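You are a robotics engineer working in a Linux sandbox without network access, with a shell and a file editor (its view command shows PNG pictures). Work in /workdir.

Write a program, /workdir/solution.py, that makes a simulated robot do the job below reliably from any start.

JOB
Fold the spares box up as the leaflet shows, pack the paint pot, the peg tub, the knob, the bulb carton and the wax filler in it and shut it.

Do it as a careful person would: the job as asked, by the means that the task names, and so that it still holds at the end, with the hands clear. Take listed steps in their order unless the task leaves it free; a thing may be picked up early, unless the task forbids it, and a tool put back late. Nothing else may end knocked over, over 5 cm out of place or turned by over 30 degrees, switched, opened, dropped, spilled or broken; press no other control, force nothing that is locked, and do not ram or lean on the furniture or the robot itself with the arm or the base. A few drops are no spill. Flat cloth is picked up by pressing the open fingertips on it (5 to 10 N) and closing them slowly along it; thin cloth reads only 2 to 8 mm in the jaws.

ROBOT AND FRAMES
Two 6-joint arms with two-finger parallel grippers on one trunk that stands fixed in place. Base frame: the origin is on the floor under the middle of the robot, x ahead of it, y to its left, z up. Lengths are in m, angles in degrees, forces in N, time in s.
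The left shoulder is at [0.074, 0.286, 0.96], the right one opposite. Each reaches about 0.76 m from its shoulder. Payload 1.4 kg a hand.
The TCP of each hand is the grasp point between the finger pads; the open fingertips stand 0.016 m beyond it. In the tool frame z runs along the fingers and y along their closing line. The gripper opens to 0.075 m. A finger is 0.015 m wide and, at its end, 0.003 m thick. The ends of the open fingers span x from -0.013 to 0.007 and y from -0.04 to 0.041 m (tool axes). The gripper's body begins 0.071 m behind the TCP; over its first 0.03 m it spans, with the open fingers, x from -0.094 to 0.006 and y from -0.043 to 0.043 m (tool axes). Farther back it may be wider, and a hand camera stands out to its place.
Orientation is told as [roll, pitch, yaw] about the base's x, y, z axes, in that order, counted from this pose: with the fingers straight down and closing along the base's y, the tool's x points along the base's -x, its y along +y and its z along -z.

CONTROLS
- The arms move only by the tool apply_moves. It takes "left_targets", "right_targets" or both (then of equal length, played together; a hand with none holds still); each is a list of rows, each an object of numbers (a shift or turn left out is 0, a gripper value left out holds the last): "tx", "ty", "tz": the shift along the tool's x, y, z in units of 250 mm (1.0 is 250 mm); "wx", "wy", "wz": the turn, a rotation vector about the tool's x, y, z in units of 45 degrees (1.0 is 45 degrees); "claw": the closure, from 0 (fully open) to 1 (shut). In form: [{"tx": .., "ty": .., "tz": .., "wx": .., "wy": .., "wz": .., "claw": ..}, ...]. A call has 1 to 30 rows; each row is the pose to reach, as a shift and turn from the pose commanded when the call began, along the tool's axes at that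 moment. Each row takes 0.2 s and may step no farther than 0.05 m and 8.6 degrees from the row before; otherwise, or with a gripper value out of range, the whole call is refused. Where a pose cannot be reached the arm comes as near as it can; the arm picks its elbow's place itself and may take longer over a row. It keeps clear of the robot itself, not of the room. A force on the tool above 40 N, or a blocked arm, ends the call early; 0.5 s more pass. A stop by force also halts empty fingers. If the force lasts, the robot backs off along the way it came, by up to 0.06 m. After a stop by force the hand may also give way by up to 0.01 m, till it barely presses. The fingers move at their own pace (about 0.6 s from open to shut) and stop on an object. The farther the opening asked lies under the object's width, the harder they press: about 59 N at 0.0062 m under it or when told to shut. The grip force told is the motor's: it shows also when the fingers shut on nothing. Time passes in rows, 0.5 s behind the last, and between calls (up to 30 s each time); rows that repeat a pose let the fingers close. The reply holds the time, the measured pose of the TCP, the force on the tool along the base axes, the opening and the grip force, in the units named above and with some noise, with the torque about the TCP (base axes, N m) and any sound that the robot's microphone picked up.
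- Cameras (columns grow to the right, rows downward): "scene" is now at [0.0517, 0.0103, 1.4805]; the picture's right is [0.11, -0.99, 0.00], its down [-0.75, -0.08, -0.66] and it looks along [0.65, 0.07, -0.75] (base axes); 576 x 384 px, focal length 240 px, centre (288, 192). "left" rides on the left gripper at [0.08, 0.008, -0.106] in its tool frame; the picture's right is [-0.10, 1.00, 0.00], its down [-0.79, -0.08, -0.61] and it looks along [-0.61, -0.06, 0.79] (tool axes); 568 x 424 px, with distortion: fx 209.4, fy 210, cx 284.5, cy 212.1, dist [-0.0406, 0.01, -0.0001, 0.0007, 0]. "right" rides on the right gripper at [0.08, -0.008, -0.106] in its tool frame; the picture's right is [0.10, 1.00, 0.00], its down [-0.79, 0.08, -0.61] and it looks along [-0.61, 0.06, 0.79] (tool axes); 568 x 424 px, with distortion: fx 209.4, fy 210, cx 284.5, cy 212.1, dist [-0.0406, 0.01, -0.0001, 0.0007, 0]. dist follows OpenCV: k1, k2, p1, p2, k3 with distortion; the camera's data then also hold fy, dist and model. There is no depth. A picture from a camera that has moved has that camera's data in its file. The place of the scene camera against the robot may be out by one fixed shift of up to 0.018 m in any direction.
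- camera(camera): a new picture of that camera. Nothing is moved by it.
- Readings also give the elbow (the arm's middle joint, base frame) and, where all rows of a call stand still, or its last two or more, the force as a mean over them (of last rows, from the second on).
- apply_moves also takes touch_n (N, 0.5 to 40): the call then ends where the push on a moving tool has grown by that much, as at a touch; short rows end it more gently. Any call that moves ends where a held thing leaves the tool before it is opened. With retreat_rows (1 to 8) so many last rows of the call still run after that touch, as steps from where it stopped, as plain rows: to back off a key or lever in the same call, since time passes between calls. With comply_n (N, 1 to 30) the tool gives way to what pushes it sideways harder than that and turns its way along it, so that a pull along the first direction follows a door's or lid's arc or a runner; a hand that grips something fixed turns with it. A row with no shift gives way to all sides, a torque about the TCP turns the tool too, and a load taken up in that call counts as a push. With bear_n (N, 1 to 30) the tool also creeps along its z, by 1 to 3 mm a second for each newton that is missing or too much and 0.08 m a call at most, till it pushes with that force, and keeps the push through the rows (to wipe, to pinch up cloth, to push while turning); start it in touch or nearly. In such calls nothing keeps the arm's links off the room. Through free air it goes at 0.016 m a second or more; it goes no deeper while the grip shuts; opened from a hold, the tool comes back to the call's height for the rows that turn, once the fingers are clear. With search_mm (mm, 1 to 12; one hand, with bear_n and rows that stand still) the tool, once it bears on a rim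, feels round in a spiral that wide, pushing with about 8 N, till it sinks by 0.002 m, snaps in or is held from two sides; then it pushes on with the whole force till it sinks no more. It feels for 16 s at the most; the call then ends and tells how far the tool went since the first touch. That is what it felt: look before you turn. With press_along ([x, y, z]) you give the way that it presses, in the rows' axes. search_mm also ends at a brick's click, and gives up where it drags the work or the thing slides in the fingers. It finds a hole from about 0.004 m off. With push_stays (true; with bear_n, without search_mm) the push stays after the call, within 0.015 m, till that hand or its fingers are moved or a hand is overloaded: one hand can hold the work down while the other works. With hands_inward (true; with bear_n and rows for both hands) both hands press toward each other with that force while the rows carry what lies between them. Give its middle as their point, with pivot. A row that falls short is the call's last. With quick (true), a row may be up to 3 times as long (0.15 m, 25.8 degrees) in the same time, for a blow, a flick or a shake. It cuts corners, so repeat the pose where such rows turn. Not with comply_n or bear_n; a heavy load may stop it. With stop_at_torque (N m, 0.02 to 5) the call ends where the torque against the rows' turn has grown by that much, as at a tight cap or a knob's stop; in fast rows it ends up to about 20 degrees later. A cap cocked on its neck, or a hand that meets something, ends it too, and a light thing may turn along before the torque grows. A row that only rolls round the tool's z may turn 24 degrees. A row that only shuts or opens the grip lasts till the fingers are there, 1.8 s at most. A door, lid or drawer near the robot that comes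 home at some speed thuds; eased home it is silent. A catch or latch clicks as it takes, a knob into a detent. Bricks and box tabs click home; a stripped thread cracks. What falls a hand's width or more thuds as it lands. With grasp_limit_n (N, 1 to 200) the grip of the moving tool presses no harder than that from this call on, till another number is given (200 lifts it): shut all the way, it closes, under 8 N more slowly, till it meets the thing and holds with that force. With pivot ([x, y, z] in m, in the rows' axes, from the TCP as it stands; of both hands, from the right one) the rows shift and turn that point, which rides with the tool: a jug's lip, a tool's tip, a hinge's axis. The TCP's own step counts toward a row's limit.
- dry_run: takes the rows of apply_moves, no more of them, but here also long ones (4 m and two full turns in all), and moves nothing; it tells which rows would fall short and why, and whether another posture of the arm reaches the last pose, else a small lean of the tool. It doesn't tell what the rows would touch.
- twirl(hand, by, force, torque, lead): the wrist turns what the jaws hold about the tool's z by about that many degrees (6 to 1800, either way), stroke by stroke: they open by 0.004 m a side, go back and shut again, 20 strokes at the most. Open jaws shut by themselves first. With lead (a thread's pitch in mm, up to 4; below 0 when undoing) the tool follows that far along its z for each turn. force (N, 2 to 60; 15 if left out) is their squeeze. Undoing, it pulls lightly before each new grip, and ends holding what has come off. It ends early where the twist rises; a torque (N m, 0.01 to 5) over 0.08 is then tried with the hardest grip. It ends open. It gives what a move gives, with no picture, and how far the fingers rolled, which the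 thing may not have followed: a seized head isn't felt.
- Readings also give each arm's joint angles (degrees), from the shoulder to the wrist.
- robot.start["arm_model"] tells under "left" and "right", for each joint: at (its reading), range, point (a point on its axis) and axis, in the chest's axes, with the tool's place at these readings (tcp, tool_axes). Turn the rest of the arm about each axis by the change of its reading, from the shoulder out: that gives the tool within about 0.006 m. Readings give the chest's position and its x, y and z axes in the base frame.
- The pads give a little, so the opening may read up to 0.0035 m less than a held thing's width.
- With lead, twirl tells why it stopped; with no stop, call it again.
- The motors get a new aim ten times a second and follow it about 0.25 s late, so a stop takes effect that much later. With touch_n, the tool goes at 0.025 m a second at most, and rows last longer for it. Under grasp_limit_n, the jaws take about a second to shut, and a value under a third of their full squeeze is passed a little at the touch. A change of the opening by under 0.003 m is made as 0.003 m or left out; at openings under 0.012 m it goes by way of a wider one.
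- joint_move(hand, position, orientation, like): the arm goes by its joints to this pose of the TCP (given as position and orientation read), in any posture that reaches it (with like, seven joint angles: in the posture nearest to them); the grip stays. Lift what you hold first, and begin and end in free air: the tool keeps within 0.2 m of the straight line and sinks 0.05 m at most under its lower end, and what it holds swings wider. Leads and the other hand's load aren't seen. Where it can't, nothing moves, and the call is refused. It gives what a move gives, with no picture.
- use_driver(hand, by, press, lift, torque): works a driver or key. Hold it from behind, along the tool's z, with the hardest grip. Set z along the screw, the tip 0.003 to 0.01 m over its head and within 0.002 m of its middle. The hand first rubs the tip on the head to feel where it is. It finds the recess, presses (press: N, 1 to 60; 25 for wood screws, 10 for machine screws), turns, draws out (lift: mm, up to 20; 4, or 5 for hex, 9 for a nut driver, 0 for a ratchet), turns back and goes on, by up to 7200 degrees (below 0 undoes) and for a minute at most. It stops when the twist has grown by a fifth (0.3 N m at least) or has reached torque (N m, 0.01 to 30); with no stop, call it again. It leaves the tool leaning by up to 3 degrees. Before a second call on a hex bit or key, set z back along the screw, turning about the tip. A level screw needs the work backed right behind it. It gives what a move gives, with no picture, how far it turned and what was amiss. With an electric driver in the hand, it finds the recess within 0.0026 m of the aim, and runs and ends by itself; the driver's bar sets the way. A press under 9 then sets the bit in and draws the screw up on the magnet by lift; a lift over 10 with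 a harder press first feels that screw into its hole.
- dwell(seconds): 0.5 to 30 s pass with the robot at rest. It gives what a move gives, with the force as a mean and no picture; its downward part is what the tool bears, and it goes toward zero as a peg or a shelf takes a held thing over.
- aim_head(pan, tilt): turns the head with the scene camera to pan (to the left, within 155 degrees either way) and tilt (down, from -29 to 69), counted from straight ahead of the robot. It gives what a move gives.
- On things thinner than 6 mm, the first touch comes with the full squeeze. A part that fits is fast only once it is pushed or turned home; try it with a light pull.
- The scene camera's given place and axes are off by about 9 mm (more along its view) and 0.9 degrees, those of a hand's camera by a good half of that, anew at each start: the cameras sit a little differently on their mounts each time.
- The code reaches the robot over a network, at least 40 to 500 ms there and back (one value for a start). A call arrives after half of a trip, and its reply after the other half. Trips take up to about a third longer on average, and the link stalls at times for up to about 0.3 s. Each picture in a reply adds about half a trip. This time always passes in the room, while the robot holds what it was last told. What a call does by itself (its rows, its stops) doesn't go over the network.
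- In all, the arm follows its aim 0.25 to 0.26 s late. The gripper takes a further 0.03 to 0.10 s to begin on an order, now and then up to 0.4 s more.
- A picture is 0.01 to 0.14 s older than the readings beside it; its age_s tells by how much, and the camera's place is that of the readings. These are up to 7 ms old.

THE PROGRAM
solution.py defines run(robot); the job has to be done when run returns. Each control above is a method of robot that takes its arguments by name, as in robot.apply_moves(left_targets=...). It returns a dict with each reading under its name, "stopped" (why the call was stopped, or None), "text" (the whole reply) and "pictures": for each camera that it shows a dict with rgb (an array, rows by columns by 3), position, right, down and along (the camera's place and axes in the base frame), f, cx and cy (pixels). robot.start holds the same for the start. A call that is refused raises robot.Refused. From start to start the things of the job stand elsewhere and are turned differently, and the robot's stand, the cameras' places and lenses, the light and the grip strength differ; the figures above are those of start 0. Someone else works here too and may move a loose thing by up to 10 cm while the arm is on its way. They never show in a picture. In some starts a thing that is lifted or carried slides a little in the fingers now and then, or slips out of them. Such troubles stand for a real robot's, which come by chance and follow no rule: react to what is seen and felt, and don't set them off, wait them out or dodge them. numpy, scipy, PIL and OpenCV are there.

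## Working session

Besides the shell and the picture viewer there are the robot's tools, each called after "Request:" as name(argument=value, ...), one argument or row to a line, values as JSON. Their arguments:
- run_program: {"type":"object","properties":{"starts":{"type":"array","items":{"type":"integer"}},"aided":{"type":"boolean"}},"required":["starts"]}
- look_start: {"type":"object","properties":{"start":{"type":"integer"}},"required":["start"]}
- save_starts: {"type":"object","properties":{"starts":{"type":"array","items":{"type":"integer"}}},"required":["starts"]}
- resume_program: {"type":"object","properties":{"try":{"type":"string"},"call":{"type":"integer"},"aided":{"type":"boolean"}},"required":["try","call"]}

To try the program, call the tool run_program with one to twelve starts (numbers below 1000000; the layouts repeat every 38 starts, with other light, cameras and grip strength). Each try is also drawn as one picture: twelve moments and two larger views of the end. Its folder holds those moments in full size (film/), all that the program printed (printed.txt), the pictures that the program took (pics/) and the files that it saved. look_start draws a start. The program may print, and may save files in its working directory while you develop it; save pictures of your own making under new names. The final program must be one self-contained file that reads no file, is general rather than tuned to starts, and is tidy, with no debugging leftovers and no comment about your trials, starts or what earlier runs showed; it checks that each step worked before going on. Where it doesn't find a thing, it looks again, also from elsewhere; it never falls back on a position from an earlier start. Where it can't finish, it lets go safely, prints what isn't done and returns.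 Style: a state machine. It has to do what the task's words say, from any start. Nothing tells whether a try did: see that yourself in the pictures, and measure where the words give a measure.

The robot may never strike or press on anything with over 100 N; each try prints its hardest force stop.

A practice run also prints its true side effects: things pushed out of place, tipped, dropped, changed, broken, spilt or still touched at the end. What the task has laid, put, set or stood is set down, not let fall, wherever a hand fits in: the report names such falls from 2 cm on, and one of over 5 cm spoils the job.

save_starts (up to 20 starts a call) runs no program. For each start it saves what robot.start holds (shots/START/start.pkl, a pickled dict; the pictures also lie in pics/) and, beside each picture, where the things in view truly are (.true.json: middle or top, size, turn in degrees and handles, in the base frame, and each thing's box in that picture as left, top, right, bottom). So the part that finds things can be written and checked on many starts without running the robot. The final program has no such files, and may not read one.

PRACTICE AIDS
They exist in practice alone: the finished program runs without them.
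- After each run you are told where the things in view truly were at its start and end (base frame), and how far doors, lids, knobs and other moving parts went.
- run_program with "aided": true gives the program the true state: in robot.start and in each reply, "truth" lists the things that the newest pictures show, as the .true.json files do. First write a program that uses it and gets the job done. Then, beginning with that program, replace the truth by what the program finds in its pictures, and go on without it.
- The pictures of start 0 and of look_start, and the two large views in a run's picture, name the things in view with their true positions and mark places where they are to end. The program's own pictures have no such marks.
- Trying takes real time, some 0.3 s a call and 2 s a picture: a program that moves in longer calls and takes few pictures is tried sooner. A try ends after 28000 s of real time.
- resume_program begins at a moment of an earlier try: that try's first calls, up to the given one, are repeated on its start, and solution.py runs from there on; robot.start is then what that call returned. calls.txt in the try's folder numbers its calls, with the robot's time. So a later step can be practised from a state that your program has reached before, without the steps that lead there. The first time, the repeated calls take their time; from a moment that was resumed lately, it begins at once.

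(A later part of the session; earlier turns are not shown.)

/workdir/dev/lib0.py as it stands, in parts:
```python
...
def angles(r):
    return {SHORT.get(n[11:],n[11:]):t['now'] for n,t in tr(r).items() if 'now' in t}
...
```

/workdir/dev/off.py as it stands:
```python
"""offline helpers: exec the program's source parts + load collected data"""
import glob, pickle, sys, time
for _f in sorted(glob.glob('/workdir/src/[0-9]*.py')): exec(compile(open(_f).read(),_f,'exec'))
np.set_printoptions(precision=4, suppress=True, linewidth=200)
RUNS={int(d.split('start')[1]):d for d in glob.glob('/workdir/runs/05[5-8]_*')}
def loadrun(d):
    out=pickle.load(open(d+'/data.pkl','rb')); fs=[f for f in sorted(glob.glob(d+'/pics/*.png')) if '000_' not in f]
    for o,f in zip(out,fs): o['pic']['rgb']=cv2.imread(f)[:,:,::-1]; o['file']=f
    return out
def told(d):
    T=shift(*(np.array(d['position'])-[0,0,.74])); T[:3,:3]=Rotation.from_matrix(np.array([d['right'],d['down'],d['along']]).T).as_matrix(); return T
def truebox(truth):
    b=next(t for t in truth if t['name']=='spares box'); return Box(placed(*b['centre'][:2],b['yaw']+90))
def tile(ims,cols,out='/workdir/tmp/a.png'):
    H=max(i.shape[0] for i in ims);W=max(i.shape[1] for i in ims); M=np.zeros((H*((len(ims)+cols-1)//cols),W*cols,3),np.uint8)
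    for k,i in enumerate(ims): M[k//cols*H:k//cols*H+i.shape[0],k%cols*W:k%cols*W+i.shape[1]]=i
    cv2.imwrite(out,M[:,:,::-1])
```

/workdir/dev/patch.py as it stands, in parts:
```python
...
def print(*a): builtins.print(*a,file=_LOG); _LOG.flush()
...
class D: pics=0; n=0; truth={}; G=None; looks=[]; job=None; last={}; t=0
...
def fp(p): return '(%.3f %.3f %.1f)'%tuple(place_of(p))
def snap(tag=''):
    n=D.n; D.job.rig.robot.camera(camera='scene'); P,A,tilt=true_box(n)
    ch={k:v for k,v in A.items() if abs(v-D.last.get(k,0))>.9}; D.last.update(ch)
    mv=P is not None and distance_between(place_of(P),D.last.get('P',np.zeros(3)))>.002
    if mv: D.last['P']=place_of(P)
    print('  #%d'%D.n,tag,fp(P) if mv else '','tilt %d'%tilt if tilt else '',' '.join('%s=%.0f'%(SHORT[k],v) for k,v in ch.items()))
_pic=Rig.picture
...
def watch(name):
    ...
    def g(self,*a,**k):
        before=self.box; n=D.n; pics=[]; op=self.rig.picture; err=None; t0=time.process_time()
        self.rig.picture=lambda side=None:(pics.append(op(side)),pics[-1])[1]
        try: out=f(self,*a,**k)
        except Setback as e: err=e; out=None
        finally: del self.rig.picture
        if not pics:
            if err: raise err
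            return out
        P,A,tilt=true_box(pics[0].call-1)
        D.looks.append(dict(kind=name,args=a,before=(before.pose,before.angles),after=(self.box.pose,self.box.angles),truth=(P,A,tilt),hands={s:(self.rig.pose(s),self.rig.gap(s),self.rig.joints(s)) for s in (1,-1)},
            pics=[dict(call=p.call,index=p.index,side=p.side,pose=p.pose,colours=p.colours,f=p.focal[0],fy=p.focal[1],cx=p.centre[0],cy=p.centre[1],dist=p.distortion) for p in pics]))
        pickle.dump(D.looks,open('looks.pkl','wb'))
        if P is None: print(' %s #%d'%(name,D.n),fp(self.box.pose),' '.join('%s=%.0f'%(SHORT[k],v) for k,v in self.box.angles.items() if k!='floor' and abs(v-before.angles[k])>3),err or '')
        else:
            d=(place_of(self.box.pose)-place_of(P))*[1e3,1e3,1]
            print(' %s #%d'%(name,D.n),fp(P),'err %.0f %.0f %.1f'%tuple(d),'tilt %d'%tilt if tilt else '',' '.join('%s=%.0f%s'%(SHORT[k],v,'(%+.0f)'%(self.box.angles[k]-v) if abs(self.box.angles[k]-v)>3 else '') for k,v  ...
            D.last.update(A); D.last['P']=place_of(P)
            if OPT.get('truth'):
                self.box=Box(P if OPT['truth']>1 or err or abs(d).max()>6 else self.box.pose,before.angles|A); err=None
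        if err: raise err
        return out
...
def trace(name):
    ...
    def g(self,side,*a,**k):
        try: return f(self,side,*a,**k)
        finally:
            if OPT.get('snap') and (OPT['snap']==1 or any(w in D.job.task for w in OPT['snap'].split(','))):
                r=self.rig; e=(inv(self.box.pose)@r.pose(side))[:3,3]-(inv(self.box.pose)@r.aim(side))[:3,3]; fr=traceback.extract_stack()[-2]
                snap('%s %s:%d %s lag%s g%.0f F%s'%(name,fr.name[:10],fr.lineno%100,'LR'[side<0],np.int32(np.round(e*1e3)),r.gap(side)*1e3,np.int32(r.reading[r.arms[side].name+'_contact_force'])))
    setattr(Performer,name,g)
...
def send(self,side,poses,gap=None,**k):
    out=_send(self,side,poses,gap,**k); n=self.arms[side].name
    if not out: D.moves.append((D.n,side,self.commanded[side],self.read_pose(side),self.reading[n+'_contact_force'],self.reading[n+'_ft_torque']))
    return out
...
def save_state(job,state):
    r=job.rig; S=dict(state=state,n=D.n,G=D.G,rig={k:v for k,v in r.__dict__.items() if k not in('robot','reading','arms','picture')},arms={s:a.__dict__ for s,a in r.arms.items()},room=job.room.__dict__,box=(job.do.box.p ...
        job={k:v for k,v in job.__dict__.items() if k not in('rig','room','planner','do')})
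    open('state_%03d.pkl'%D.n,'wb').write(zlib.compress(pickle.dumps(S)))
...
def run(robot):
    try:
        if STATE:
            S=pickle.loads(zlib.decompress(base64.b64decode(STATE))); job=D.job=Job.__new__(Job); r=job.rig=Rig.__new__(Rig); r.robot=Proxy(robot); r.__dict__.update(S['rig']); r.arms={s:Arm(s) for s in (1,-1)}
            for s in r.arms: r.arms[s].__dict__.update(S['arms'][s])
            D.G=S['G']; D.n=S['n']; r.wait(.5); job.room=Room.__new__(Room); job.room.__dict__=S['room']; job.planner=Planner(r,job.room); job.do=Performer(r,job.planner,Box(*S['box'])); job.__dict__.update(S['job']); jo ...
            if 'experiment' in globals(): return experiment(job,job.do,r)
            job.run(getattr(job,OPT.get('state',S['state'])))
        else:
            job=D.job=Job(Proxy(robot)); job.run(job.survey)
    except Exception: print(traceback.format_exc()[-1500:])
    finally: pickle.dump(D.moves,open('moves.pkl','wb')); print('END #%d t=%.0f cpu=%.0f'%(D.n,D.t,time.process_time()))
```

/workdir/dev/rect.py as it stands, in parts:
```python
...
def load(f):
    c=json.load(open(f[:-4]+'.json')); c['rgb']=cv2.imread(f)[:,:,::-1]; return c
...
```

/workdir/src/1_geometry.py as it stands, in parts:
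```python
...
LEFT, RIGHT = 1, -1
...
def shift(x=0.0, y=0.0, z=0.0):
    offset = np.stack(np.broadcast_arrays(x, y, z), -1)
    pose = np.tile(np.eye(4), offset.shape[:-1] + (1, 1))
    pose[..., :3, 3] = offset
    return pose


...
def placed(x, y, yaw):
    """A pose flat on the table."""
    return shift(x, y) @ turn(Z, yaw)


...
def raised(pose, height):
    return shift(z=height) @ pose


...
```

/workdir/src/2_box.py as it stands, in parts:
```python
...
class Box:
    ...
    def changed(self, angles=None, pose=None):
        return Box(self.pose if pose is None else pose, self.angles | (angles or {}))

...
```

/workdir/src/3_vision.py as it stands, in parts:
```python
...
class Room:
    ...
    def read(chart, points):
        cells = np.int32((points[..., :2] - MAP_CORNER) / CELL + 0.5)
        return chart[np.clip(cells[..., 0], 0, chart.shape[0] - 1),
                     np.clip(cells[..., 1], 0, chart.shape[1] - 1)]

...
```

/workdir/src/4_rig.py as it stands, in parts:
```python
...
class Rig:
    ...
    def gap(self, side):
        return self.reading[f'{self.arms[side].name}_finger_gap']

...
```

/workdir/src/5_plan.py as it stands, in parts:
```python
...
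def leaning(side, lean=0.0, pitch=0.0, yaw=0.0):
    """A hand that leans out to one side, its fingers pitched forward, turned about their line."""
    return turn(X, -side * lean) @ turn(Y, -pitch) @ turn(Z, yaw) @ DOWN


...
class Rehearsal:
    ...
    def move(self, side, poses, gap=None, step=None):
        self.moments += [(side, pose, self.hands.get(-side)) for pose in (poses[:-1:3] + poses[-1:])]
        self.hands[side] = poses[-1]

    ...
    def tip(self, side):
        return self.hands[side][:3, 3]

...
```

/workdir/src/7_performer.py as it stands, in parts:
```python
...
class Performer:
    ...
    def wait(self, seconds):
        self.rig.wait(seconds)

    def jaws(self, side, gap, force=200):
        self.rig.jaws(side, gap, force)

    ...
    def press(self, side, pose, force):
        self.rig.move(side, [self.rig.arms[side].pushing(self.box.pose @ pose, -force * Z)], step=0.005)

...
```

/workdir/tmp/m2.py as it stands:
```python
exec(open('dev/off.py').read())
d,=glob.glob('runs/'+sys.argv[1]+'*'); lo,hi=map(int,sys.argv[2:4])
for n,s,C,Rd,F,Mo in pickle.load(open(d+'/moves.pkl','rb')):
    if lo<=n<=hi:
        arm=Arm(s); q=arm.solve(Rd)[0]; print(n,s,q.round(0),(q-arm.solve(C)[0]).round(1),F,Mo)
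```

```bash
cd /workdir; dev/lg 061 5 | cut -c1-130 | grep -v "unpin\|move pin\|let_go" | head -120
```

```text
--- runs/061_start14
  choose 1 room 28 [ 0.445  0.05  16.492] 30 15
 look #47 (0.403 0.030 16.7) err -0 -1 -0.1   
  #51 press pin:15 L lag[ 0 -4  9] g0 F[0 0 3]   
 inspect #60 (0.426 0.038 16.7) err 0 -0 -0.2   
== left side #60 t=109 (0.426 0.038 16.5) {'pitch': 20, 'helper_pitch': 15}
 look #64 (0.426 0.038 16.7) err -1 -1 -0.2   
  #68 press pin:15 L lag[ 39 -38  36] g0 F[-2  2 23]   
  #70 move start_side:34 R lag[1 1 3] g75 F[-1 -1  0]   
  #72 press table_offs:81 R lag[ 3  2 10] g75 F[0 0 7]   
  #75 move start_side:37 R lag[  1 -53  -5] g75 F[ 0 -8  2] (0.420 0.061 16.7) tilt 39 LS=38 FW=1 BW=11 RS=8
  #78 move start_side:40 R lag[ 0  1 -1] g75 F[0 0 0] (0.427 0.039 16.9) tilt 2 LS=2 BW=-0 RS=1
  #80 move start_side:41 R lag[-1  3 -5] g75 F[-3 -1  0]  tilt 2 
 look #88 (0.432 0.033 16.2) err 0 1 -0.1   
  #92 press pin:15 R lag[36 27 46] g0 F[ 0  0 15]   
 look #94 (0.432 0.033 16.2) err -0 0 -0.4   
  #96 move fold_side:86 L lag[-3  1  0] g30 F[-2  0  1]   
  #98 press table_offs:81 L lag[-1 -1 10] g30 F[-2  2  7]   
  #100 move fold_side:89 L lag[ -3  11 -11] g30 F[-1  2 -1]   LS=32
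  #102 move fold_side:90 L lag[-3  1 -1] g30 F[-1  0 -2]   LS=25
  #104 grip fold_side:91 L lag[-3  0  1] g2 F[-1  0  0]   LS=44
  #111 move twist_up:68 L lag[ 0 -4  3] g2 F[-2  2  2] (0.435 0.031 15.8)  LS=135 LFE=-1 LW=1
  #114 move twist_up:70 L lag[-1  1  2] g2 F[ 1 -1  2] (0.431 0.033 15.4)  LS=89 LBE=-1
  #117 move twist_up:73 L lag[-3  1 -3] g25 F[ 0  0 -1]   LS=80
 inspect #121 (0.431 0.033 15.3) err -1 0 -0.1   
  choose -1 room 27 [0.383 0.08  6.   ] 30 15
 look #124 (0.431 0.033 15.4) err 0 -1 -0.2   
  #126 move take:92 L lag[-4  2  2] g40 F[0 0 0]   
  #128 grip take:93 L lag[-3  1  2] g2 F[0 0 0]   
 inspect #136 (0.389 0.075 6.9) err -0 -1 -0.1   
== right side #136 t=210 (0.389 0.074 6.8) {'pitch': 30, 'helper_pitch': 15}
 look #139 (0.389 0.075 7.0) err 2 -4 -0.1   
  #141 move take:92 L lag[-2  1  1] g40 F[-3  0  1]   
  #143 grip take:93 L lag[0 1 0] g2 F[0 1 0] (0.389 0.073 7.1)  
 look #146 (0.389 0.073 7.1) err 2 1 0.1  LS=78(-5) 
  #150 press pin:15 R lag[46 40 46] g0 F[ 1  0 19]   
  #152 move start_side:52 L lag[-1 10  0] g2 F[-5  3 -3] (0.395 0.027 7.7) tilt 55 LS=51 BW=13 RS=43
  #155 move start_side:54 L lag[-1  0  1] g2 F[1 0 0] (0.388 0.074 7.6) tilt 1 LS=85 BW=-0 RS=0
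 look #167 (0.392 0.079 8.7) err 1 -3 0.1   
  #171 press pin:15 L lag[ 28 -29  31] g0 F[ 0  1 14]   
 look #173 (0.392 0.079 8.7) err 2 -0 0.1   
  #175 move fold_side:86 R lag[-1  0  0] g30 F[-1  0  2]   
  #177 press table_offs:81 R lag[ 2  2 12] g30 F[-2 -2  5]   
  #179 move fold_side:89 R lag[ -1 -12 -13] g30 F[ 0 -2  0]   RS=31
  #181 move fold_side:90 R lag[-3  1  0] g30 F[ 0  0 -2]   RS=27
  #183 grip fold_side:91 R lag[-2  0  0] g2 F[0 0 0]   RS=44
  #190 move twist_up:68 R lag[0 4 2] g2 F[-2 -4  1] (0.396 0.083 8.7)  RS=135 RFE=-1
  #193 move twist_up:70 R lag[0 2 2] g2 F[1 1 1] (0.393 0.080 9.3)  RBE=-1 RS=88
  #196 move twist_up:73 R lag[-1  0 -4] g25 F[ 1  1 -1]   RS=79
 inspect #200 (0.393 0.081 9.3) err -0 -0 -0.2   
== left back ear #200 t=291 (0.393 0.080 9.1) {'askew': 45, 'pitch': -10, 'helper_pitch': 20}
 look #203 (0.393 0.081 9.3) err 2 1 0.1   
  #205 move take:92 R lag[-4 -1  0] g40 F[-1  0  0]   
  #207 grip take:93 R lag[-3 -1 -1] g2 F[0 0 0]   
 look #210 (0.393 0.081 9.3) err -2 -1 -0.1   
  #212 move fold_ear:13 L lag[4 0 3] g69 F[3 0 0]   
  #214 move fold_ear:14 L lag[ 2 -8  7] g2 F[0 0 0] (0.393 0.085 9.3)  LS=74 LBE=44 RS=78
  #216 grip fold_ear:15 L lag[ 2 -8  7] g2 F[0 0 1]   
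  #218 move fold_ear:16 L lag[-1 -1  3] g2 F[-1 -1  0] (0.395 0.086 8.4)  LS=76 LBE=138
  #221 move fold_ear:18 L lag[ 2 -4  4] g2 F[-2  1  2] (0.394 0.085 9.3)  LBE=86
 inspect #232 (0.394 0.085 9.2) err -1 -1 -0.1   
== right front ear #232 t=328 (0.393 0.084 9.1) {'askew': 45, 'pitch': 0, 'helper_pitch': 20}
 look #235 (0.394 0.085 9.2) err -1 -2 -0.0   
  #237 move take:92 L lag[-2  0  1] g40 F[-1  1  1]   
  #239 grip take:93 L lag[0 0 1] g2 F[-1  0  0]   
 look #242 (0.394 0.084 9.3) err -0 0 -0.0   
  #244 move fold_ear:13 R lag[0 1 1] g70 F[0 0 0]   
  #246 move fold_ear:14 R lag[5 4 1] g2 F[0 0 0] (0.393 0.081 9.3)  RS=74 RFE=44
  #248 grip fold_ear:15 R lag[5 4 1] g2 F[0 0 0]   
  #250 move fold_ear:16 R lag[-7 -4 -1] g2 F[-1 -1  0] (0.392 0.082 8.3)  RFE=138
  #253 move fold_ear:18 R lag[-1 -4 -1] g2 F[0 0 0] (0.394 0.083 9.3)  RFE=86
 inspect #264 (0.394 0.083 9.3) err -2 -1 -0.2   
== left front ear #264 t=368 (0.393 0.083 9.1) {'askew': 45, 'pitch': 10, 'helper_pitch': 20}
 look #267 (0.394 0.083 9.3) err -0 1 0.0   
  #269 move take:92 R lag[-3  0  1] g40 F[-1  0  2]   
  #271 grip take:93 R lag[-2  0  1] g2 F[-1  0  0]   
 look #274 (0.394 0.083 9.3) err -1 0 -0.2   
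  #276 move fold_ear:13 L lag[ 1 -1  2] g70 F[0 0 1]   
  #278 move fold_ear:14 L lag[  4 -10   5] g2 F[0 0 0] (0.397 0.085 9.0)  LS=74 LFE=45
  #280 grip fold_ear:15 L lag[  4 -10   5] g2 F[0 0 0]   
  #282 move fold_ear:16 L lag[ 2 -3  3] g2 F[0 0 0] (0.394 0.085 9.8)  LS=76 LFE=138
  #285 move fold_ear:18 L lag[ 1 -4  3] g2 F[ 0 -1  4] (0.395 0.085 9.0)  LFE=86
 inspect #296 (0.395 0.085 9.2) err -2 -1 -0.2   
  choose -1 back room 28 [0.395 0.08  0.   ] 45 0 20
 look #299 (0.395 0.085 9.1) err -2 -1 -0.2   
  #301 move take:92 L lag[-3 -1  0] g40 F[0 1 1]   
  #303 grip take:93 L lag[-1 -1  1] g2 F[-1  1  0]   
 inspect #311 (0.398 0.080 0.6) err 0 -1 -0.2   
== right back ear #311 t=426 (0.398 0.079 0.5) {'askew': 45, 'pitch': 0, 'helper_pitch': 20}
 look #314 (0.398 0.079 0.4) err -1 -1 -0.0   
  #316 move take:92 L lag[-2  0  2] g40 F[0 0 1]   
  #318 grip take:93 L lag[-1  0  3] g2 F[0 0 1]   
 look #321 (0.399 0.079 0.7) err -1 0 0.1   
  #323 move fold_ear:13 R lag[-1 -1  3] g70 F[-3 -1  0]   
  #325 move fold_ear:14 R lag[0 6 7] g2 F[-1  0  1] (0.401 0.076 0.7) tilt 1 LS=74 RBE=45
  #327 grip fold_ear:15 R lag[0 6 7] g2 F[-1  0  1]  tilt 1 
  #329 move fold_ear:16 R lag[1 0 3] g2 F[0 1 2] (0.401 0.076 1.8)  RBE=139 RS=76
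  #332 move fold_ear:18 R lag[0 0 4] g2 F[3 1 0] (0.399 0.077 0.5)  RBE=86
 inspect #343 (0.399 0.077 0.7) err -0 -0 -0.1   
END #343 t=465 cpu=21
```

```bash
cd /workdir; python3 - <<'E'
s=open('dev/patch.py').read()
s=s.replace("def snap(tag=''):","def snap(tag='',always=True):")
s=s.replace("    print('  #%d'%D.n,tag,fp(P) if mv","    if always or ch or mv: print('  #%d'%D.n,tag,fp(P) if mv")
s=s.replace("np.int32(r.reading[r.arms[side].name+'_contact_force'])))","np.int32(r.reading[r.arms[side].name+'_contact_force'])),norm(e)>.008 and name!='press' or name=='grip' and r.gap(side)>.004)")
s=s.replace("abs(v-D.last.get(k,0))>.9}","abs(v-D.last.get(k,0))>2}").replace("np.zeros(3)))>.002","np.zeros(3)))>.004")
s=s.replace("            print(' %s #%d'%(name,D.n),fp(P),'err","            if name=='inspect' or err or abs(d).max()>3 or any(abs(self.box.angles[k]-v)>5 for k,v in A.items()): print(' %s #%d'%(name,D.n),fp(P),'err")
open('dev/patch.py','w').write(s)
E
dev/build truth=1 snap=1 setbacks=1 resume=061:343
```

```text
/workdir/runs/061_start14/state_343.pkl
```

Request:
resume_program(
  try="061_start14",
  call=343,
  aided=true,
)

```text
start 14: the program ran to its end; ended at 544 s after 68 calls; force stops 0; side effects: spares front is still touched; spares inner is still touched; picture: runs/062_start14/film.png
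truly, at the start (base frame, m): spares box middle [0.395, 0.037, 0.741], turned -74.0 degrees; paint pot middle [0.708, -0.201, 0.77], turned -90.0 degrees; spares box inside top [0.396, 0.037, 0.743], turned -74.0 degrees; peg tub middle [0.686, -0.285, 0.765], turned -90.0 degrees; knob middle [0.621, -0.201, 0.766], turned -90.0 degrees; bulb carton middle [0.591, -0.283, 0.768], turned -82.0 degrees; wax filler middle [0.518, -0.221, 0.762], turned -95.0 degrees; spares box wall top middle [0.272, 0.002, 0.741], turned to -0.0 degrees (shut 90.0, open 0.0); spares box front wall middle [0.298, 0.009, 0.741], turned to -0.0 degrees (shut 90.0, open 0.0); spares box inner wall middle [0.247, -0.006, 0.741], turned to 0.0 degrees (shut 90.0, open 0.0); spares box left front ear middle [0.26, 0.133, 0.741], turned to -0.0 degrees (shut 90.0, open 0.0); spares box right front ear middle [0.332, -0.116, 0.741], turned to -0.0 degrees (shut 90.0, open 0.0); spares box left side middle [0.358, 0.162, 0.741], turned to 0.0 degrees (shut 90.0, open 0.0); spares box right side middle [0.431, -0.088, 0.741], turned to 0.0 degrees (shut 90.0, open 0.0); spares box back wall middle [0.491, 0.065, 0.741], turned to -0.0 degrees (shut 90.0, open 0.0); spares box left back ear middle [0.454, 0.189, 0.741], turned to 0.0 degrees (shut 90.0, open 0.0)
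truly, at the end (base frame, m): spares box middle [0.43, 0.085, 0.742], turned -91.0 degrees; paint pot middle [0.708, -0.201, 0.77], turned -90.0 degrees; spares box inside top [0.432, 0.085, 0.743], turned -91.0 degrees; peg tub middle [0.686, -0.285, 0.765], turned -90.0 degrees; knob middle [0.621, -0.201, 0.766], turned -90.0 degrees; bulb carton middle [0.591, -0.283, 0.768], turned -82.0 degrees; wax filler middle [0.518, -0.221, 0.762], turned -95.0 degrees; spares box inner wall middle [0.367, 0.087, 0.767], turned to 73.5 degrees (shut 90.0, open 0.0); spares box front wall middle [0.353, 0.087, 0.765], turned to 88.6 degrees (shut 90.0, open 0.0); spares box wall top middle [0.356, 0.087, 0.789], turned to 88.9 degrees (shut 90.0, open 0.0); spares box right front ear middle [0.355, 0.01, 0.765], turned to 89.5 degrees (shut 90.0, open 0.0); spares box right side middle [0.428, -0.021, 0.765], turned to 89.6 degrees (shut 90.0, open 0.0); spares box left front ear middle [0.358, 0.164, 0.765], turned to 89.5 degrees (shut 90.0, open 0.0); spares box left side middle [0.432, 0.192, 0.765], turned to 89.6 degrees (shut 90.0, open 0.0); spares box right back ear middle [0.505, 0.003, 0.765], turned to 81.6 degrees (shut 90.0, open 0.0); spares box back wall middle [0.53, 0.083, 0.741], turned to 0.1 degrees (shut 90.0, open 0.0)
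truly, parts that move: spares box wall top turns from 90 (shut) to 0 (open) degrees: -0 at the start, -0 to 97.8 on the way, 88.9 at the end; spares box front wall turns from 90 (shut) to 0 (open) degrees: -0 at the start, -0 to 90.6 on the way, 88.6 at the end; spares box inner wall turns from 90 (shut) to 0 (open) degrees: 0 at the start, 0 to 73.5 on the way, 73.5 at the end; spares box left front ear turns from 90 (shut) to 0 (open) degrees: -0 at the start, -1.1 to 138.4 on the way, 89.5 at the end; spares box right front ear turns from 90 (shut) to 0 (open) degrees: -0 at the start, -1 to 138.4 on the way, 89.5 at the end; spares box left side turns from 90 (shut) to 0 (open) degrees: 0 at the start, 0 to 135.1 on the way, 89.6 at the end; spares box right side turns from 90 (shut) to 0 (open) degrees: 0 at the start, 0 to 135 on the way, 89.6 at the end; spares box back wall turns from 90 (shut) to 0 (open) degrees: -0 at the start, -1.1 to 12.9 on the way, 0.1 at the end
```

```bash
cd /workdir; dev/lg 062 | cut -c1-170 | head -120
```

```text
--- runs/062_start14
== front wall #344 t=466 (0.399 0.077 0.6) {'side': -1, 'slide': 0.09, 'pitch': -15}
  #353 move raise_fron:33 R lag[0 4 6] g2 F[0 0 3] (0.431 0.080 -4.3) tilt 83 RS=84 RFE=88 FW=81
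  #356 move raise_fron:35 R lag[0 1 3] g2 F[0 0 2] (0.398 0.080 0.7) tilt 1 RS=75 RFE=81 FW=44
 inspect #363 (0.398 0.080 0.7) err -1 -2 -0.1  LS=75 LFE=81 
  choose room 28 [0.433 0.08  0.   ] -1 10 0
  #374 move let_go:2 L lag[ 1  0 -1] g25 F[ 1  0 -1] (0.432 0.079 0.1)  
 inspect #378 (0.432 0.079 0.1) err -1 -1 -0.1   
== inner wall #378 t=514 (0.431 0.077 0.0) {'side': -1, 'lean': 10, 'helper_pitch': 0}
  #387 move roll_front:51 L lag[ 1 -1  2] g2 F[1 0 0]   LS=89 LFE=86
  #390 move roll_front:57 R lag[-9 -2  5] g0 F[-3 -1  0]   RFE=91 FW=90 WT=6 IW=5 LFE=90
  #392 move roll_front:58 R lag[-7  0 18] g50 F[-1  0  6] (0.435 0.078 1.1)  RS=78 RFE=102 WT=48 IW=13
  #398 move roll_front:64 R lag[ 3  1 19] g50 F[ 0 -1  5]   RS=88 RFE=104 WT=79
  #400 move roll_front:64 R lag[ 8  3 21] g40 F[0 0 5]   WT=85 IW=11
  #402 move roll_front:64 R lag[ 8  3 29] g36 F[-1 -2  9]   RS=92 RFE=98 WT=95 IW=13
  #404 move roll_front:64 R lag[ 9  4 40] g30 F[-1 -1 13]   IW=20
  #405 apply_moves stopped in row 1 (right hand): the held thing left the tool; the commanded pose is now the measured one 
  #407 move roll_front:64 R lag[ 6  5 29] g22 F[-4 -3 10] (0.435 0.078 -0.1)  RFE=90 WT=98 IW=58
  #409 move roll_front:64 R lag[10  6  9] g18 F[-1  0  3]   RS=90 WT=90 IW=72
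  #411 grip roll_front:65 R lag[10  7  9] g18 F[0 0 5]   
Setback: the jaws read 18 mm where they should hold the card.
== give_up #411 t=544
Not done: inner wall.
END #411 t=544 cpu=6
```

```bash
cd /workdir; for r in 035 039; do awk '/^def run/,0' runs/${r}*/solution.py; cat runs/${r}*/log.txt | cut -c1-150 | tail -22; done
```

```text
def run(robot):
    b = Bot(robot)
    cam=lambda c: robot.camera(camera=c)
    L,Rr='left','right'
    F=Fr(0.414,0.017,-1)
    def at(X,z,gap,pit=0):
        R=F.o(0,pit,0)@rot(EZ,-90); y=gap/2*np.sign(R[:,1]@F.R[:,0])
        return tip(F.p(X,-0.03,z),R,y),R,claw(gap)
    b.cmd[Rr]=at(-0.043,0.03,0.05)[:2]
    def go(*P): r=b.play({Rr:list(P)},step=0.012); print('     tip',tipat(b,F,Rr)); return r
    P=b.cmd[L]; seq(b,L,[P],0.7); seq(b,L,[(P[0]+[0,0,0.05],rpy(0,5,0)),(np.array([0.36,0.3,0.88]),rpy(0,0,0))])
    for z in (0.02,0.01,0.0): go(at(-0.043,z,0.05)); cam(Rr)
    p,R=b.cmd[Rr]; p=p+EZ*0.012
    for g in (0.04,0.03,0.02,0.0): 
        r=go((p,R,claw(g))); cam(Rr); extra(r)
    go((p,R,0.5)); go((p+EZ*0.06,R,0.5)); show(cam('scene')); cam(Rr)
602 l [430 124 782] lag [0 0 0] [0 0 0] F [ 1 -1  0] g22.1  ([0.419, 0.019, 0.741], -89.0, 0) FW=91 IW=12 LBE=81 LFE=90 LW=1 LS=91 RBE=78 RFE=105 RS=8
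604 l [360 302 871] lag [-1 -2  9] [-1  0  0] F [3 0 0] g22.1  FW=90 IW=11 LBE=81 LFE=90 LS=90 RBE=78 RFE=105 RS=87 WT=78
605 r [347 -12 795] lag [ -1   0 -19] [0 1 0] F [-1  0  6] g50.2  FW=91 IW=11 LBE=81 LFE=90 LS=90 RBE=78 RFE=92 RS=90 WT=97
     tip [-0.0664 -0.03    0.039 ]
606 r [348 -12 791] lag [ -3   0 -25] [0 1 0] F [0 0 7] g50.2  FW=91 IW=15 LBE=81 LFE=90 LS=90 RBE=78 RW=1 RS=90 WT=98
     tip [-0.0649 -0.0297  0.0352]
606 r [353  -9 778] lag [ -8  -3 -22] [0 3 0] F [ 1 -1  6] g50.5  FW=90 IW=29 LBE=81 LFE=90 LS=90 RBE=78 RW=1 RS=90 WT=98
     tip [-0.0597 -0.027   0.0217]
   STOP stopped in row 1 (right hand): the held thing left the tool; the commanded pose is now the measured one ([0.417, 0.018, 0.742], -90.0, 0) FW=9
def run(robot):
    b = Bot(robot); b.lax=5
    cam=lambda c: robot.camera(camera=c)
    L,Rr='left','right'
    def go(*P,**k): r=b.play({Rr:list(P)},step=0.012,**k); extra(r); return r
    p,R=b.cmd[Rr]
    go((p,R,1),grasp_limit_n=6); print(b.last['right_grip_force'])
    for dz in (0.01,0.02,0.03,0.04):
        go((p-EZ*dz,R,1)); print(b.last['right_grip_force'])
    cam(Rr); go((p,R,1))
    go((p,R,0.6)); show(cam('scene')); cam(Rr)
616 r [342 -12 775] lag [0 0 1] [-1  0  0] F [0 1 3] g9.2  ([0.42, 0.016, 0.743], -92.0, 1) BW=-2 FW=90 IW=108 LBE=81 LFE=90 LS=88 LID=-1 RBE=78 RFE=9
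9.7
616 r [341 -11 774] lag [ 1  0 -8] [-1  0  0] F [0 1 8] g9.2  BW=-1 FW=90 IW=107 LBE=81 LFE=90 LS=88 LID=-1 RBE=78 RFE=90 RS=88 WT=73
10.3
617 r [342 -11 773] lag [  0   0 -17] [-1  0  0] F [-1  0 10] g9.2  BW=-1 FW=90 IW=104 LBE=81 LFE=90 LS=89 LID=-1 RBE=78 RFE=90 RS=89 WT=76
10.7
   ODD ['heard: click, click']
618 r [341 -10 762] lag [  1  -1 -17] [-1  0  0] F [-1  0  8] g9.2  ([0.42, 0.016, 0.742], -92.0, 1) BW=-1 FW=90 IW=99 LBE=81 LFE=90 LS=89 RBE=78 RFE=
   X ['heard: click, click']
5.8
619 r [341 -10 757] lag [  1  -1 -22] [-1  0  0] F [-2 -2 13] g9.5  ([0.42, 0.016, 0.742], -93.0, 0) FW=90 IW=99 LBE=81 LFE=90 LS=89 RBE=78 RFE=90 RS=
5.7
621 r [338 -13 763] lag [ 4  2 12] [ 0 -1  1] F [-1 -2 -1] g9.5  ([0.418, 0.014, 0.744], -93.0, 1) FW=90 IW=99 LBE=81 LFE=90 LS=89 RBE=78 RFE=90 RS=89
622 r [338 -14 764] lag [ 4  3 11] [ 0 -2  1] F [0 0 0] g30.5  ([0.417, 0.014, 0.742], -93.0, 0) FW=90 IW=98 LBE=81 LFE=90 LS=89 RBE=78 RFE=90 RS=89 W
   T  FW=90 IW=98 LBE=81 LFE=90 LS=89 RBE=78 RFE=90 RS=89 WT=81
```

```bash
cd /workdir; for r in 036 037 038; do awk '/^def run/,0' runs/${r}*/solution.py | tail -n +5; cat runs/${r}*/log.txt | sed -E 's/ (LBE|LFE|LS|RBE|RS|LID|LW|RW|BW)=-?[0-9]+//g' | cut -c1-130 | tail -14; done; dev/pic 062 392,398,402,404,407,409 scene -c 3 -s 4 -k 205,170,335,275,1
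```

```text
    F=Fr(0.414,0.017,-1)
    def at(X,z,gap,pit=0):
        R=F.o(0,pit,0)@rot(EZ,-90); y=gap/2*np.sign(R[:,1]@F.R[:,0])
        return tip(F.p(X,-0.03,z),R,y),R,claw(gap)
    b.cmd[Rr]=at(-0.043,0.0,0.05)[:2]
    def go(*P): r=b.play({Rr:list(P)},step=0.012); print('     tip',tipat(b,F,Rr)); return r
    p,R=b.cmd[Rr]
    for g,dz in ((0.05,-0.008),(0.04,-0.008),(0.03,0),(0.02,0.008),(0.0,0.012)): 
        r=go((p+EZ*dz,R,claw(g))); cam(Rr); extra(r)
    go((p+EZ*0.012,R,0.5)); go((p+EZ*0.08,R,0.5)); show(cam('scene')); cam(Rr)
     tip [-0.0631 -0.0268  0.0027]
609 r [350  -8 759] lag [ -5  -3 -11] [0 2 0] F [-2 -2  3] g45.4  ([0.413, 0.016, 0.742], -93.0, 0) FW=84 IW=72 RFE=89 WT=51
     tip [-0.0631 -0.0265  0.0029]
610 r [349 -10 759] lag [-3 -2 -3] [0 1 0] F [-2 -1  1] g41.0  FW=85 IW=108 RFE=89 WT=18
     tip [-0.0646 -0.0281  0.0027]
611 r [347 -11 761] lag [-2 -1  3] [0 1 0] F [ 0  1 -1] g40.8  ([0.411, 0.014, 0.743], -93.0, 0) FW=85 IW=110 RFE=89 WT=16
     tip [-0.066  -0.0291  0.005 ]
612 r [345 -13 765] lag [0 1 3] [0 0 0] F [ 0  1 -1] g40.5  ([0.409, 0.012, 0.745], -93.0, 1) FW=85 IW=111 RFE=89 WT=14
     tip [-0.0681 -0.0312  0.0089]
613 r [345 -13 765] lag [1 1 3] [0 0 0] F [ 0  0 -1] g40.8  ([0.408, 0.012, 0.746], -93.0, 1) FW=85 IW=109 RFE=89 WT=17
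     tip [-0.0687 -0.0309  0.0094]
615 r [344 -16 831] lag [2 4 5] [1 0 0] F [-3 -2  0] g40.8  ([0.407, 0.009, 0.81], -93.0, 2) FW=84 IW=109 RFE=89 WT=17
     tip [-0.07   -0.0344  0.0748]
   T  FW=84 IW=109 RFE=89 WT=17
    F=Fr(0.414,0.017,-1)
    def at(X,z,gap,pit=0):
        R=F.o(0,pit,0)@rot(EZ,-90); y=gap/2*np.sign(R[:,1]@F.R[:,0])
        return tip(F.p(X,-0.03,z),R,y),R,claw(gap)
    b.cmd[Rr]=at(-0.043,0.03,0.05)[:2]
    def go(*P): r=b.play({Rr:list(P)},step=0.012); print('     tip',tipat(b,F,Rr)); extra(r); return r
    for X,z,g in ((-0.050,0.025,0.040),(-0.052,0.01,0.036),(-0.054,-0.005,0.033),(-0.058,-0.01,0.028),(-0.062,-0.005,0.022),(-0.068,0.0,0.015),(-0.075,0.008,0.0)):
        go(at(X,z,g))
    cam(Rr); p,R=b.cmd[Rr]
    go((p,R,0.6)); go((p+EZ*0.08,R,0.6)); show(cam('scene')); cam(Rr)
     tip [-0.0633 -0.0286  0.0217]
608 r [347 -11 767] lag [ -6  -1 -21] [0 2 0] F [0 0 6] g27.3  ([0.417, 0.018, 0.741], -90.0, 0) FW=90 IW=56 RFE=90 WT=98
     tip [-0.0655 -0.0291  0.011 ]
610 r [346 -10 766] lag [ -6  -1 -15] [1 2 0] F [1 1 7] g23.5  ([0.418, 0.018, 0.741], -91.0, 0) FW=89 IW=63 RFE=90 WT=96
     tip [-0.0664 -0.0288  0.0103]
611 r [347 -12 767] lag [ -9   0 -11] [ 1  3 -1] F [0 1 4] g17.8  ([0.421, 0.016, 0.741], -92.0, 0) FW=89 IW=86 RFE=90 WT=80
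     tip [-0.066  -0.0301  0.0112]
612 r [343 -12 768] lag [-5  0 -4] [ 0  2 -1] F [1 1 2] g8.4  ([0.423, 0.015, 0.744], -93.0, 1) FW=90 IW=109 RFE=90 WT=71
     tip [-0.0699 -0.0304  0.0121]
613 r [343 -12 768] lag [-5  0 -4] [0 2 0] F [0 1 1] g30.5  ([0.414, 0.015, 0.742], -93.0, 0) FW=88 IW=84 RFE=89 WT=70
     tip [-0.0696 -0.0299  0.012 ]
615 r [338 -13 841] lag [1 2 3] [0 0 0] F [ 0  1 -1] g30.0  ([0.403, 0.014, 0.796], -94.0, 12) FW=87 IW=79 RFE=89 WT=70
     tip [-0.0757 -0.0317  0.0848]
   T  FW=87 IW=79 RFE=89 WT=70
    F=Fr(0.414,0.017,-1)
    def at(X,z,gap,pit=0):
        R=F.o(0,pit,0)@rot(EZ,-90); y=gap/2*np.sign(R[:,1]@F.R[:,0])
        return tip(F.p(X,-0.03,z),R,y),R,claw(gap)
    b.cmd[Rr]=at(-0.052,0.01,0.036)[:2]
    def go(*P,**k): r=b.play({Rr:list(P)},step=0.012,**k); extra(r); return r
    for X,z,g in ((-0.056,-0.003,0.029),(-0.060,-0.012,0.022),(-0.064,-0.016,0.017),(-0.067,-0.018,0.013),(-0.070,-0.02,0.010),(-0.073,-0.022,0.006)):
        go(at(X,z,g))
    cam(Rr); go(at(-0.075,0.01,0)); p,R=b.cmd[Rr]
    go((p,R,0.3)); show(cam('scene')); cam(Rr)
607 r [350 -11 789] lag [ -7  -1 -36] [0 2 0] F [-2 -1 14] g30.8  ([0.416, 0.019, 0.741], -90.0, 0) FW=90 IW=22 RFE=90 WT=98
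608 r [346 -11 774] lag [ -4   0 -29] [1 2 0] F [ 0  0 10] g22.4  ([0.417, 0.018, 0.741], -90.0, 0) FW=90 IW=58 RFE=90 WT=98
609 r [345 -11 773] lag [ -4   0 -33] [ 1  2 -1] F [-3 -1 14] g20.5  FW=90 IW=61 RFE=90 WT=96
611 r [344 -11 773] lag [ -4  -1 -35] [ 2  3 -1] F [-3  1 14] g18.1  ([0.418, 0.018, 0.741], -91.0, 0) FW=89 IW=74 RFE=90 WT=88
612 r [343 -11 773] lag [ -4  -1 -37] [ 2  3 -1] F [-4  0 16] g14.9  FW=89 IW=90 RFE=90 WT=78
613 r [342 -11 772] lag [ -5  -1 -38] [ 2  3 -1] F [-4  0 16] g14.0  FW=89 IW=94 RFE=90 WT=75
614 r [342 -11 776] lag [ -3   0 -10] [ 1  2 -1] F [0 2 3] g8.4  ([0.421, 0.016, 0.745], -92.0, 2) FW=90 IW=110 RFE=90 WT=70
616 r [342 -12 772] lag [-3  1 -6] [0 2 0] F [0 1 2] g52.4  ([0.416, 0.016, 0.742], -92.0, 0) FW=87 IW=76 RFE=89 WT=68
   T  FW=87 IW=76 RFE=89 WT=68
```

View /workdir/tmp/a.png

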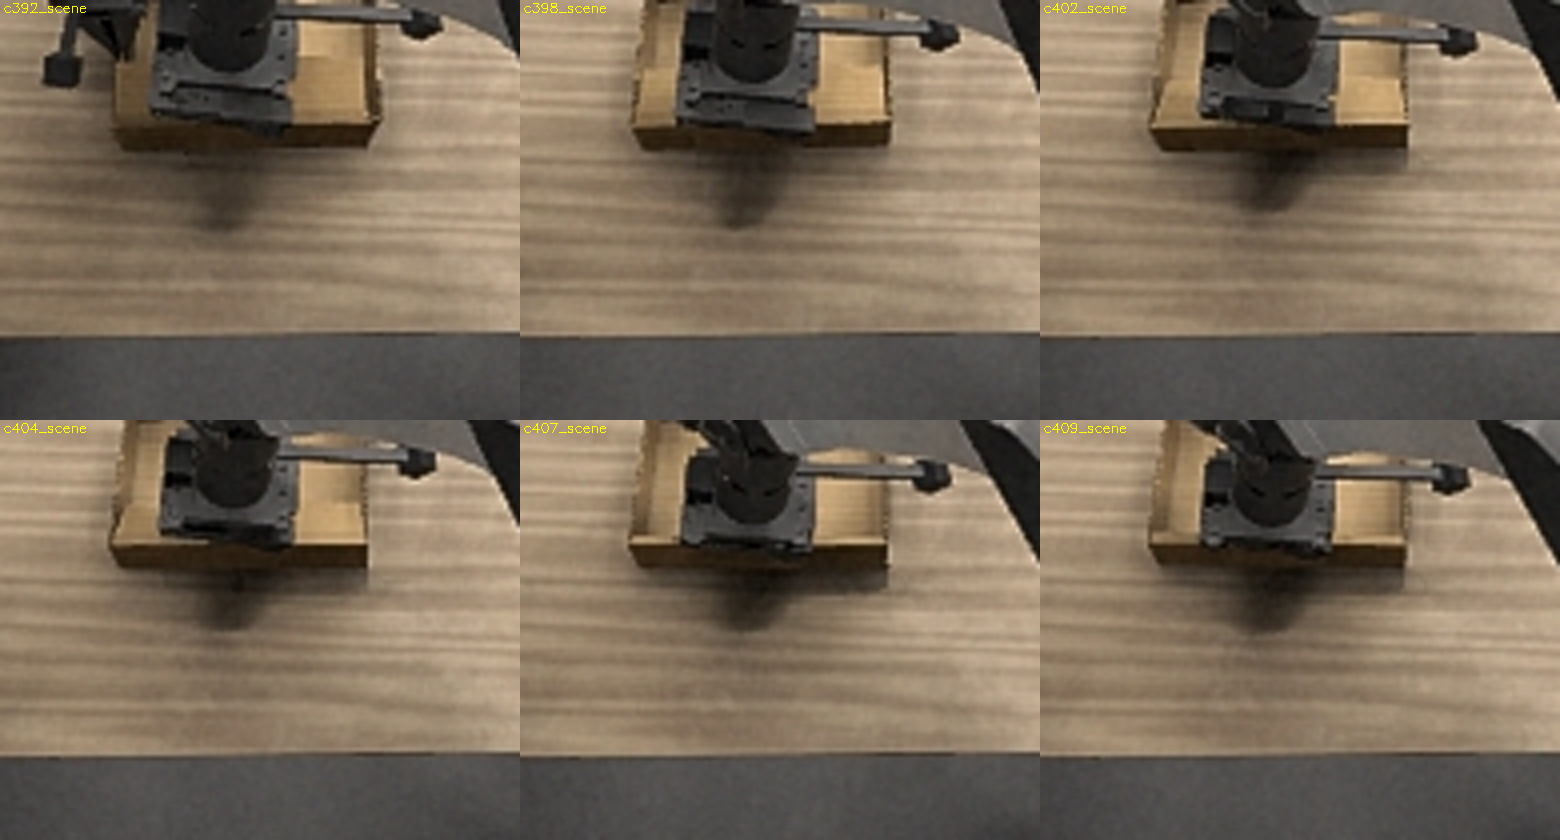

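```bash
cd /workdir; python3 - <<'E'
s=open('dev/build').read()
s=s.replace("""f,=glob.glob('/workdir/runs/%s*/state_%03d.pkl'%(r,int(c))); st=base64.b64encode(open(f,'rb').read()).decode(); print(f)""","""d=sorted(glob.glob('/workdir/runs/%s*'%r))[0]; c=int(c); import pickle,zlib
        f=max((int(f.split('_')[-1][:-4]),f) for f in glob.glob(d+'/state_*.pkl') if int(f.split('_')[-1][:-4])<=c)[1]; S=pickle.loads(zlib.decompress(open(f,'rb').read()))
        for n,side,C,*_ in pickle.load(open(d+'/moves.pkl','rb')):
            if S['n']<n<=c: S['rig']['commanded'][side]=C
        S['n']=c; st=base64.b64encode(zlib.compress(pickle.dumps(S))).decode(); print(f,S['state'])""")
open('dev/build','w').write(s)
s=open('dev/patch.py').read()
s=s.replace("    if not out: D.moves.append","    D.moves.append")
s=s.replace("            if 'experiment' in globals(): return","            if 'experiment' in globals(): save_state(job,S['state']); return")
open('dev/patch.py','w').write(s)
E
cat > tmp/e.py <<'E'
def experiment(job,do,rig):
    side=RIGHT; lean=10
    def inner_tip(x, z, gap):
        pose = shift(x, side * 0.03, z) @ leaning(side, lean, 0, -90 * side)
        return pose @ shift(y=-np.sign(pose[0, 1]) * gap / 2)
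    def say(t): snap('%s g%.1f f%.0f'%(t,rig.gap(side)*1e3,rig.reading['right_grip_force']))
    do.jaws(side,0,6); say('6N'); rig.wait(1); say('wait')
    do.move(side,[inner_tip(-.075,.02,0)]); say('up')
    do.jaws(side,0,10); say('10N')
    do.jaws(side,0); say('full')
    do.jaws(side, 0.0, 6)
    do.move(side, [inner_tip(-0.075, -0.025, 0)], 0.0, step=0.008); say('down')
    do.move(side, [inner_tip(-0.075, 0.01, 0)], 0.0, step=0.008); do.jaws(side,.03); say('open')
E
dev/build truth=1 resume=062:411 exp=tmp/e.py
```

```text
/workdir/runs/062_start14/state_378.pkl fold
```

Request:
resume_program(
  try="062_start14",
  call=411,
  aided=true,
)

```text
start 14: the program ran to its end; ended at 557 s after 17 calls; force stops 0; side effects: none; picture: runs/063_start14/film.png
truly, at the start (base frame, m): spares box middle [0.395, 0.037, 0.741], turned -74.0 degrees; paint pot middle [0.708, -0.201, 0.77], turned -90.0 degrees; spares box inside top [0.396, 0.037, 0.743], turned -74.0 degrees; peg tub middle [0.686, -0.285, 0.765], turned -90.0 degrees; knob middle [0.621, -0.201, 0.766], turned -90.0 degrees; bulb carton middle [0.591, -0.283, 0.768], turned -82.0 degrees; wax filler middle [0.518, -0.221, 0.762], turned -95.0 degrees; spares box wall top middle [0.272, 0.002, 0.741], turned to -0.0 degrees (shut 90.0, open 0.0); spares box front wall middle [0.298, 0.009, 0.741], turned to -0.0 degrees (shut 90.0, open 0.0); spares box inner wall middle [0.247, -0.006, 0.741], turned to 0.0 degrees (shut 90.0, open 0.0); spares box left front ear middle [0.26, 0.133, 0.741], turned to -0.0 degrees (shut 90.0, open 0.0); spares box right front ear middle [0.332, -0.116, 0.741], turned to -0.0 degrees (shut 90.0, open 0.0); spares box left side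 middle [0.358, 0.162, 0.741], turned to 0.0 degrees (shut 90.0, open 0.0); spares box right side middle [0.431, -0.088, 0.741], turned to 0.0 degrees (shut 90.0, open 0.0); spares box back wall middle [0.491, 0.065, 0.741], turned to -0.0 degrees (shut 90.0, open 0.0); spares box left back ear middle [0.454, 0.189, 0.741], turned to 0.0 degrees (shut 90.0, open 0.0)
truly, at the end (base frame, m): spares box middle [0.425, 0.081, 0.742], turned -91.0 degrees; paint pot middle [0.708, -0.201, 0.77], turned -90.0 degrees; spares box inside top [0.427, 0.081, 0.743], turned -91.0 degrees; peg tub middle [0.686, -0.285, 0.765], turned -90.0 degrees; knob middle [0.621, -0.201, 0.766], turned -90.0 degrees; bulb carton middle [0.591, -0.283, 0.768], turned -82.0 degrees; wax filler middle [0.518, -0.221, 0.762], turned -95.0 degrees; spares box front wall middle [0.348, 0.082, 0.765], turned to 89.8 degrees (shut 90.0, open 0.0); spares box inner wall middle [0.355, 0.082, 0.768], turned to 108.6 degrees (shut 90.0, open 0.0); spares box wall top middle [0.352, 0.082, 0.79], turned to 69.7 degrees (shut 90.0, open 0.0); spares box right front ear middle [0.351, 0.004, 0.766], turned to 89.8 degrees (shut 90.0, open 0.0); spares box left front ear middle [0.353, 0.16, 0.766], turned to 89.8 degrees (shut 90.0, open 0.0); spares box right side middle [0.424, -0.026, 0.765], turned to 88.3 degrees (shut 90.0, open 0.0); spares box left side middle [0.426, 0.189, 0.765], turned to 88.3 degrees (shut 90.0, open 0.0); spares box right back ear middle [0.501, 0.0, 0.766], turned to 81.5 degrees (shut 90.0, open 0.0); spares box back wall middle [0.525, 0.08, 0.742], turned to 0.0 degrees (shut 90.0, open 0.0)
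truly, parts that move: spares box wall top turns from 90 (shut) to 0 (open) degrees: -0 at the start, -0 to 97.8 on the way, 69.7 at the end; spares box front wall turns from 90 (shut) to 0 (open) degrees: -0 at the start, -0 to 90.6 on the way, 89.8 at the end; spares box inner wall turns from 90 (shut) to 0 (open) degrees: 0 at the start, 0 to 108.7 on the way, 108.6 at the end; spares box left front ear turns from 90 (shut) to 0 (open) degrees: -0 at the start, -0 to 90.9 on the way, 89.8 at the end; spares box right front ear turns from 90 (shut) to 0 (open) degrees: -0 at the start, -0 to 104.4 on the way, 89.8 at the end; spares box left side turns from 90 (shut) to 0 (open) degrees: 0 at the start, 0 to 90 on the way, 88.3 at the end; spares box right side turns from 90 (shut) to 0 (open) degrees: 0 at the start, 0 to 91.7 on the way, 88.3 at the end; spares box back wall turns from 90 (shut) to 0 (open) degrees: -0 at the start, -1.1 to 1.1 on the way, 0 at the end
```

```bash
cd /workdir; dev/lg 063 | cut -c1-170 | head -120
```

```text
--- runs/063_start14
  #414 6N g17.8 f9 (0.438 0.079 -0.6)  IW=76 FW=89 WT=87 RFE=90 RS=90 LFE=90 LS=90 RBE=82
  #416 wait g17.8 f9   
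  #418 up g17.8 f10   
  #420 10N g17.8 f9   
  #422 full g9.2 f56 (0.435 0.078 0.4)  IW=108 WT=70
  #425 down g10.3 f6   
  #428 open g30.5 f0 (0.432 0.075 0.2)  
END #428 t=557 cpu=0
```

```bash
cd /workdir; python3 tmp/m2.py 063 411 430; cat > tmp/e.py <<'E'
def experiment(job,do,rig):
    side=RIGHT; lean=10
    do.box=do.box.changed(pose=placed(.432,.075,.2))
    def tipp(x, z, y=.03): return shift(x, side * y, z) @ leaning(side, lean, 0, -90 * side)
    def say(t): snap('%s g%.1f F%s tip%s'%(t,rig.gap(side)*1e3,rig.reading['right_contact_force'],np.round(do.tip(side)*1e3)))
    do.move(side,[tipp(-.075,.075)]); say('up')
    P=shift(-.072,-.0,.051)@leaning(side,0,10)
    do.move(side,[raised(P,.02)],0.); do.move(side,[raised(P,.005)],0.); say('above')
    for f in (3,6,10,15,20,26): do.press(side,P,f); say(f)
    do.move(side,[P,raised(P,.03)]); say('off')
E
dev/build truth=1 resume=063:428 exp=tmp/e.py
```

```text
413 -1 [ 52.  50.  79.  38.  83. -39.] [ 0.1 -0.8 -0.7 -0.9  1.5  0. ] [1.3, 0.5, 4.4] [-0.08, -0.14, 0.0]
417 -1 [ 52.  50.  79.  38.  83. -39.] [-0.1 -0.2  0.3 -2.1  1.4 -0.1] [0.6, 2.1, 0.5] [-0.08, -0.21, -0.02]
419 -1 [ 52.  50.  79.  38.  83. -39.] [-0.1 -0.1  0.3 -2.1  1.3 -0.1] [-0.9, 0.5, 0.2] [0.0, -0.18, 0.03]
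421 -1 [ 52.  50.  79.  39.  82. -39.] [-0.1 -0.3  0.5 -1.4  0.5 -0.2] [-2.7, -2.9, 1.9] [0.27, -0.26, -0.02]
423 -1 [ 52.  50.  79.  39.  82. -39.] [-0.1 -0.3  0.7 -1.7  0.2 -0.2] [-1.5, -1.7, 0.2] [0.03, -0.07, 0.0]
424 -1 [ 52.  52.  80.  35.  82. -39.] [-0.1 -3.3 -0.6  2.  -0.   0.1] [-1.7, -1.7, 8.8] [-0.03, 0.09, 0.02]
426 -1 [ 52.  51.  80.  37.  82. -39.] [ 0.   0.4  0.6 -1.9 -0.   0.1] [-0.2, 1.1, -1.5] [0.1, -0.08, 0.01]
427 -1 [ 52.  51.  80.  37.  82. -39.] [-0.   0.5  0.6 -1.7  0.   0.1] [-0.5, 0.8, 0.0] [0.01, -0.04, 0.01]
/workdir/runs/063_start14/state_412.pkl fold
```

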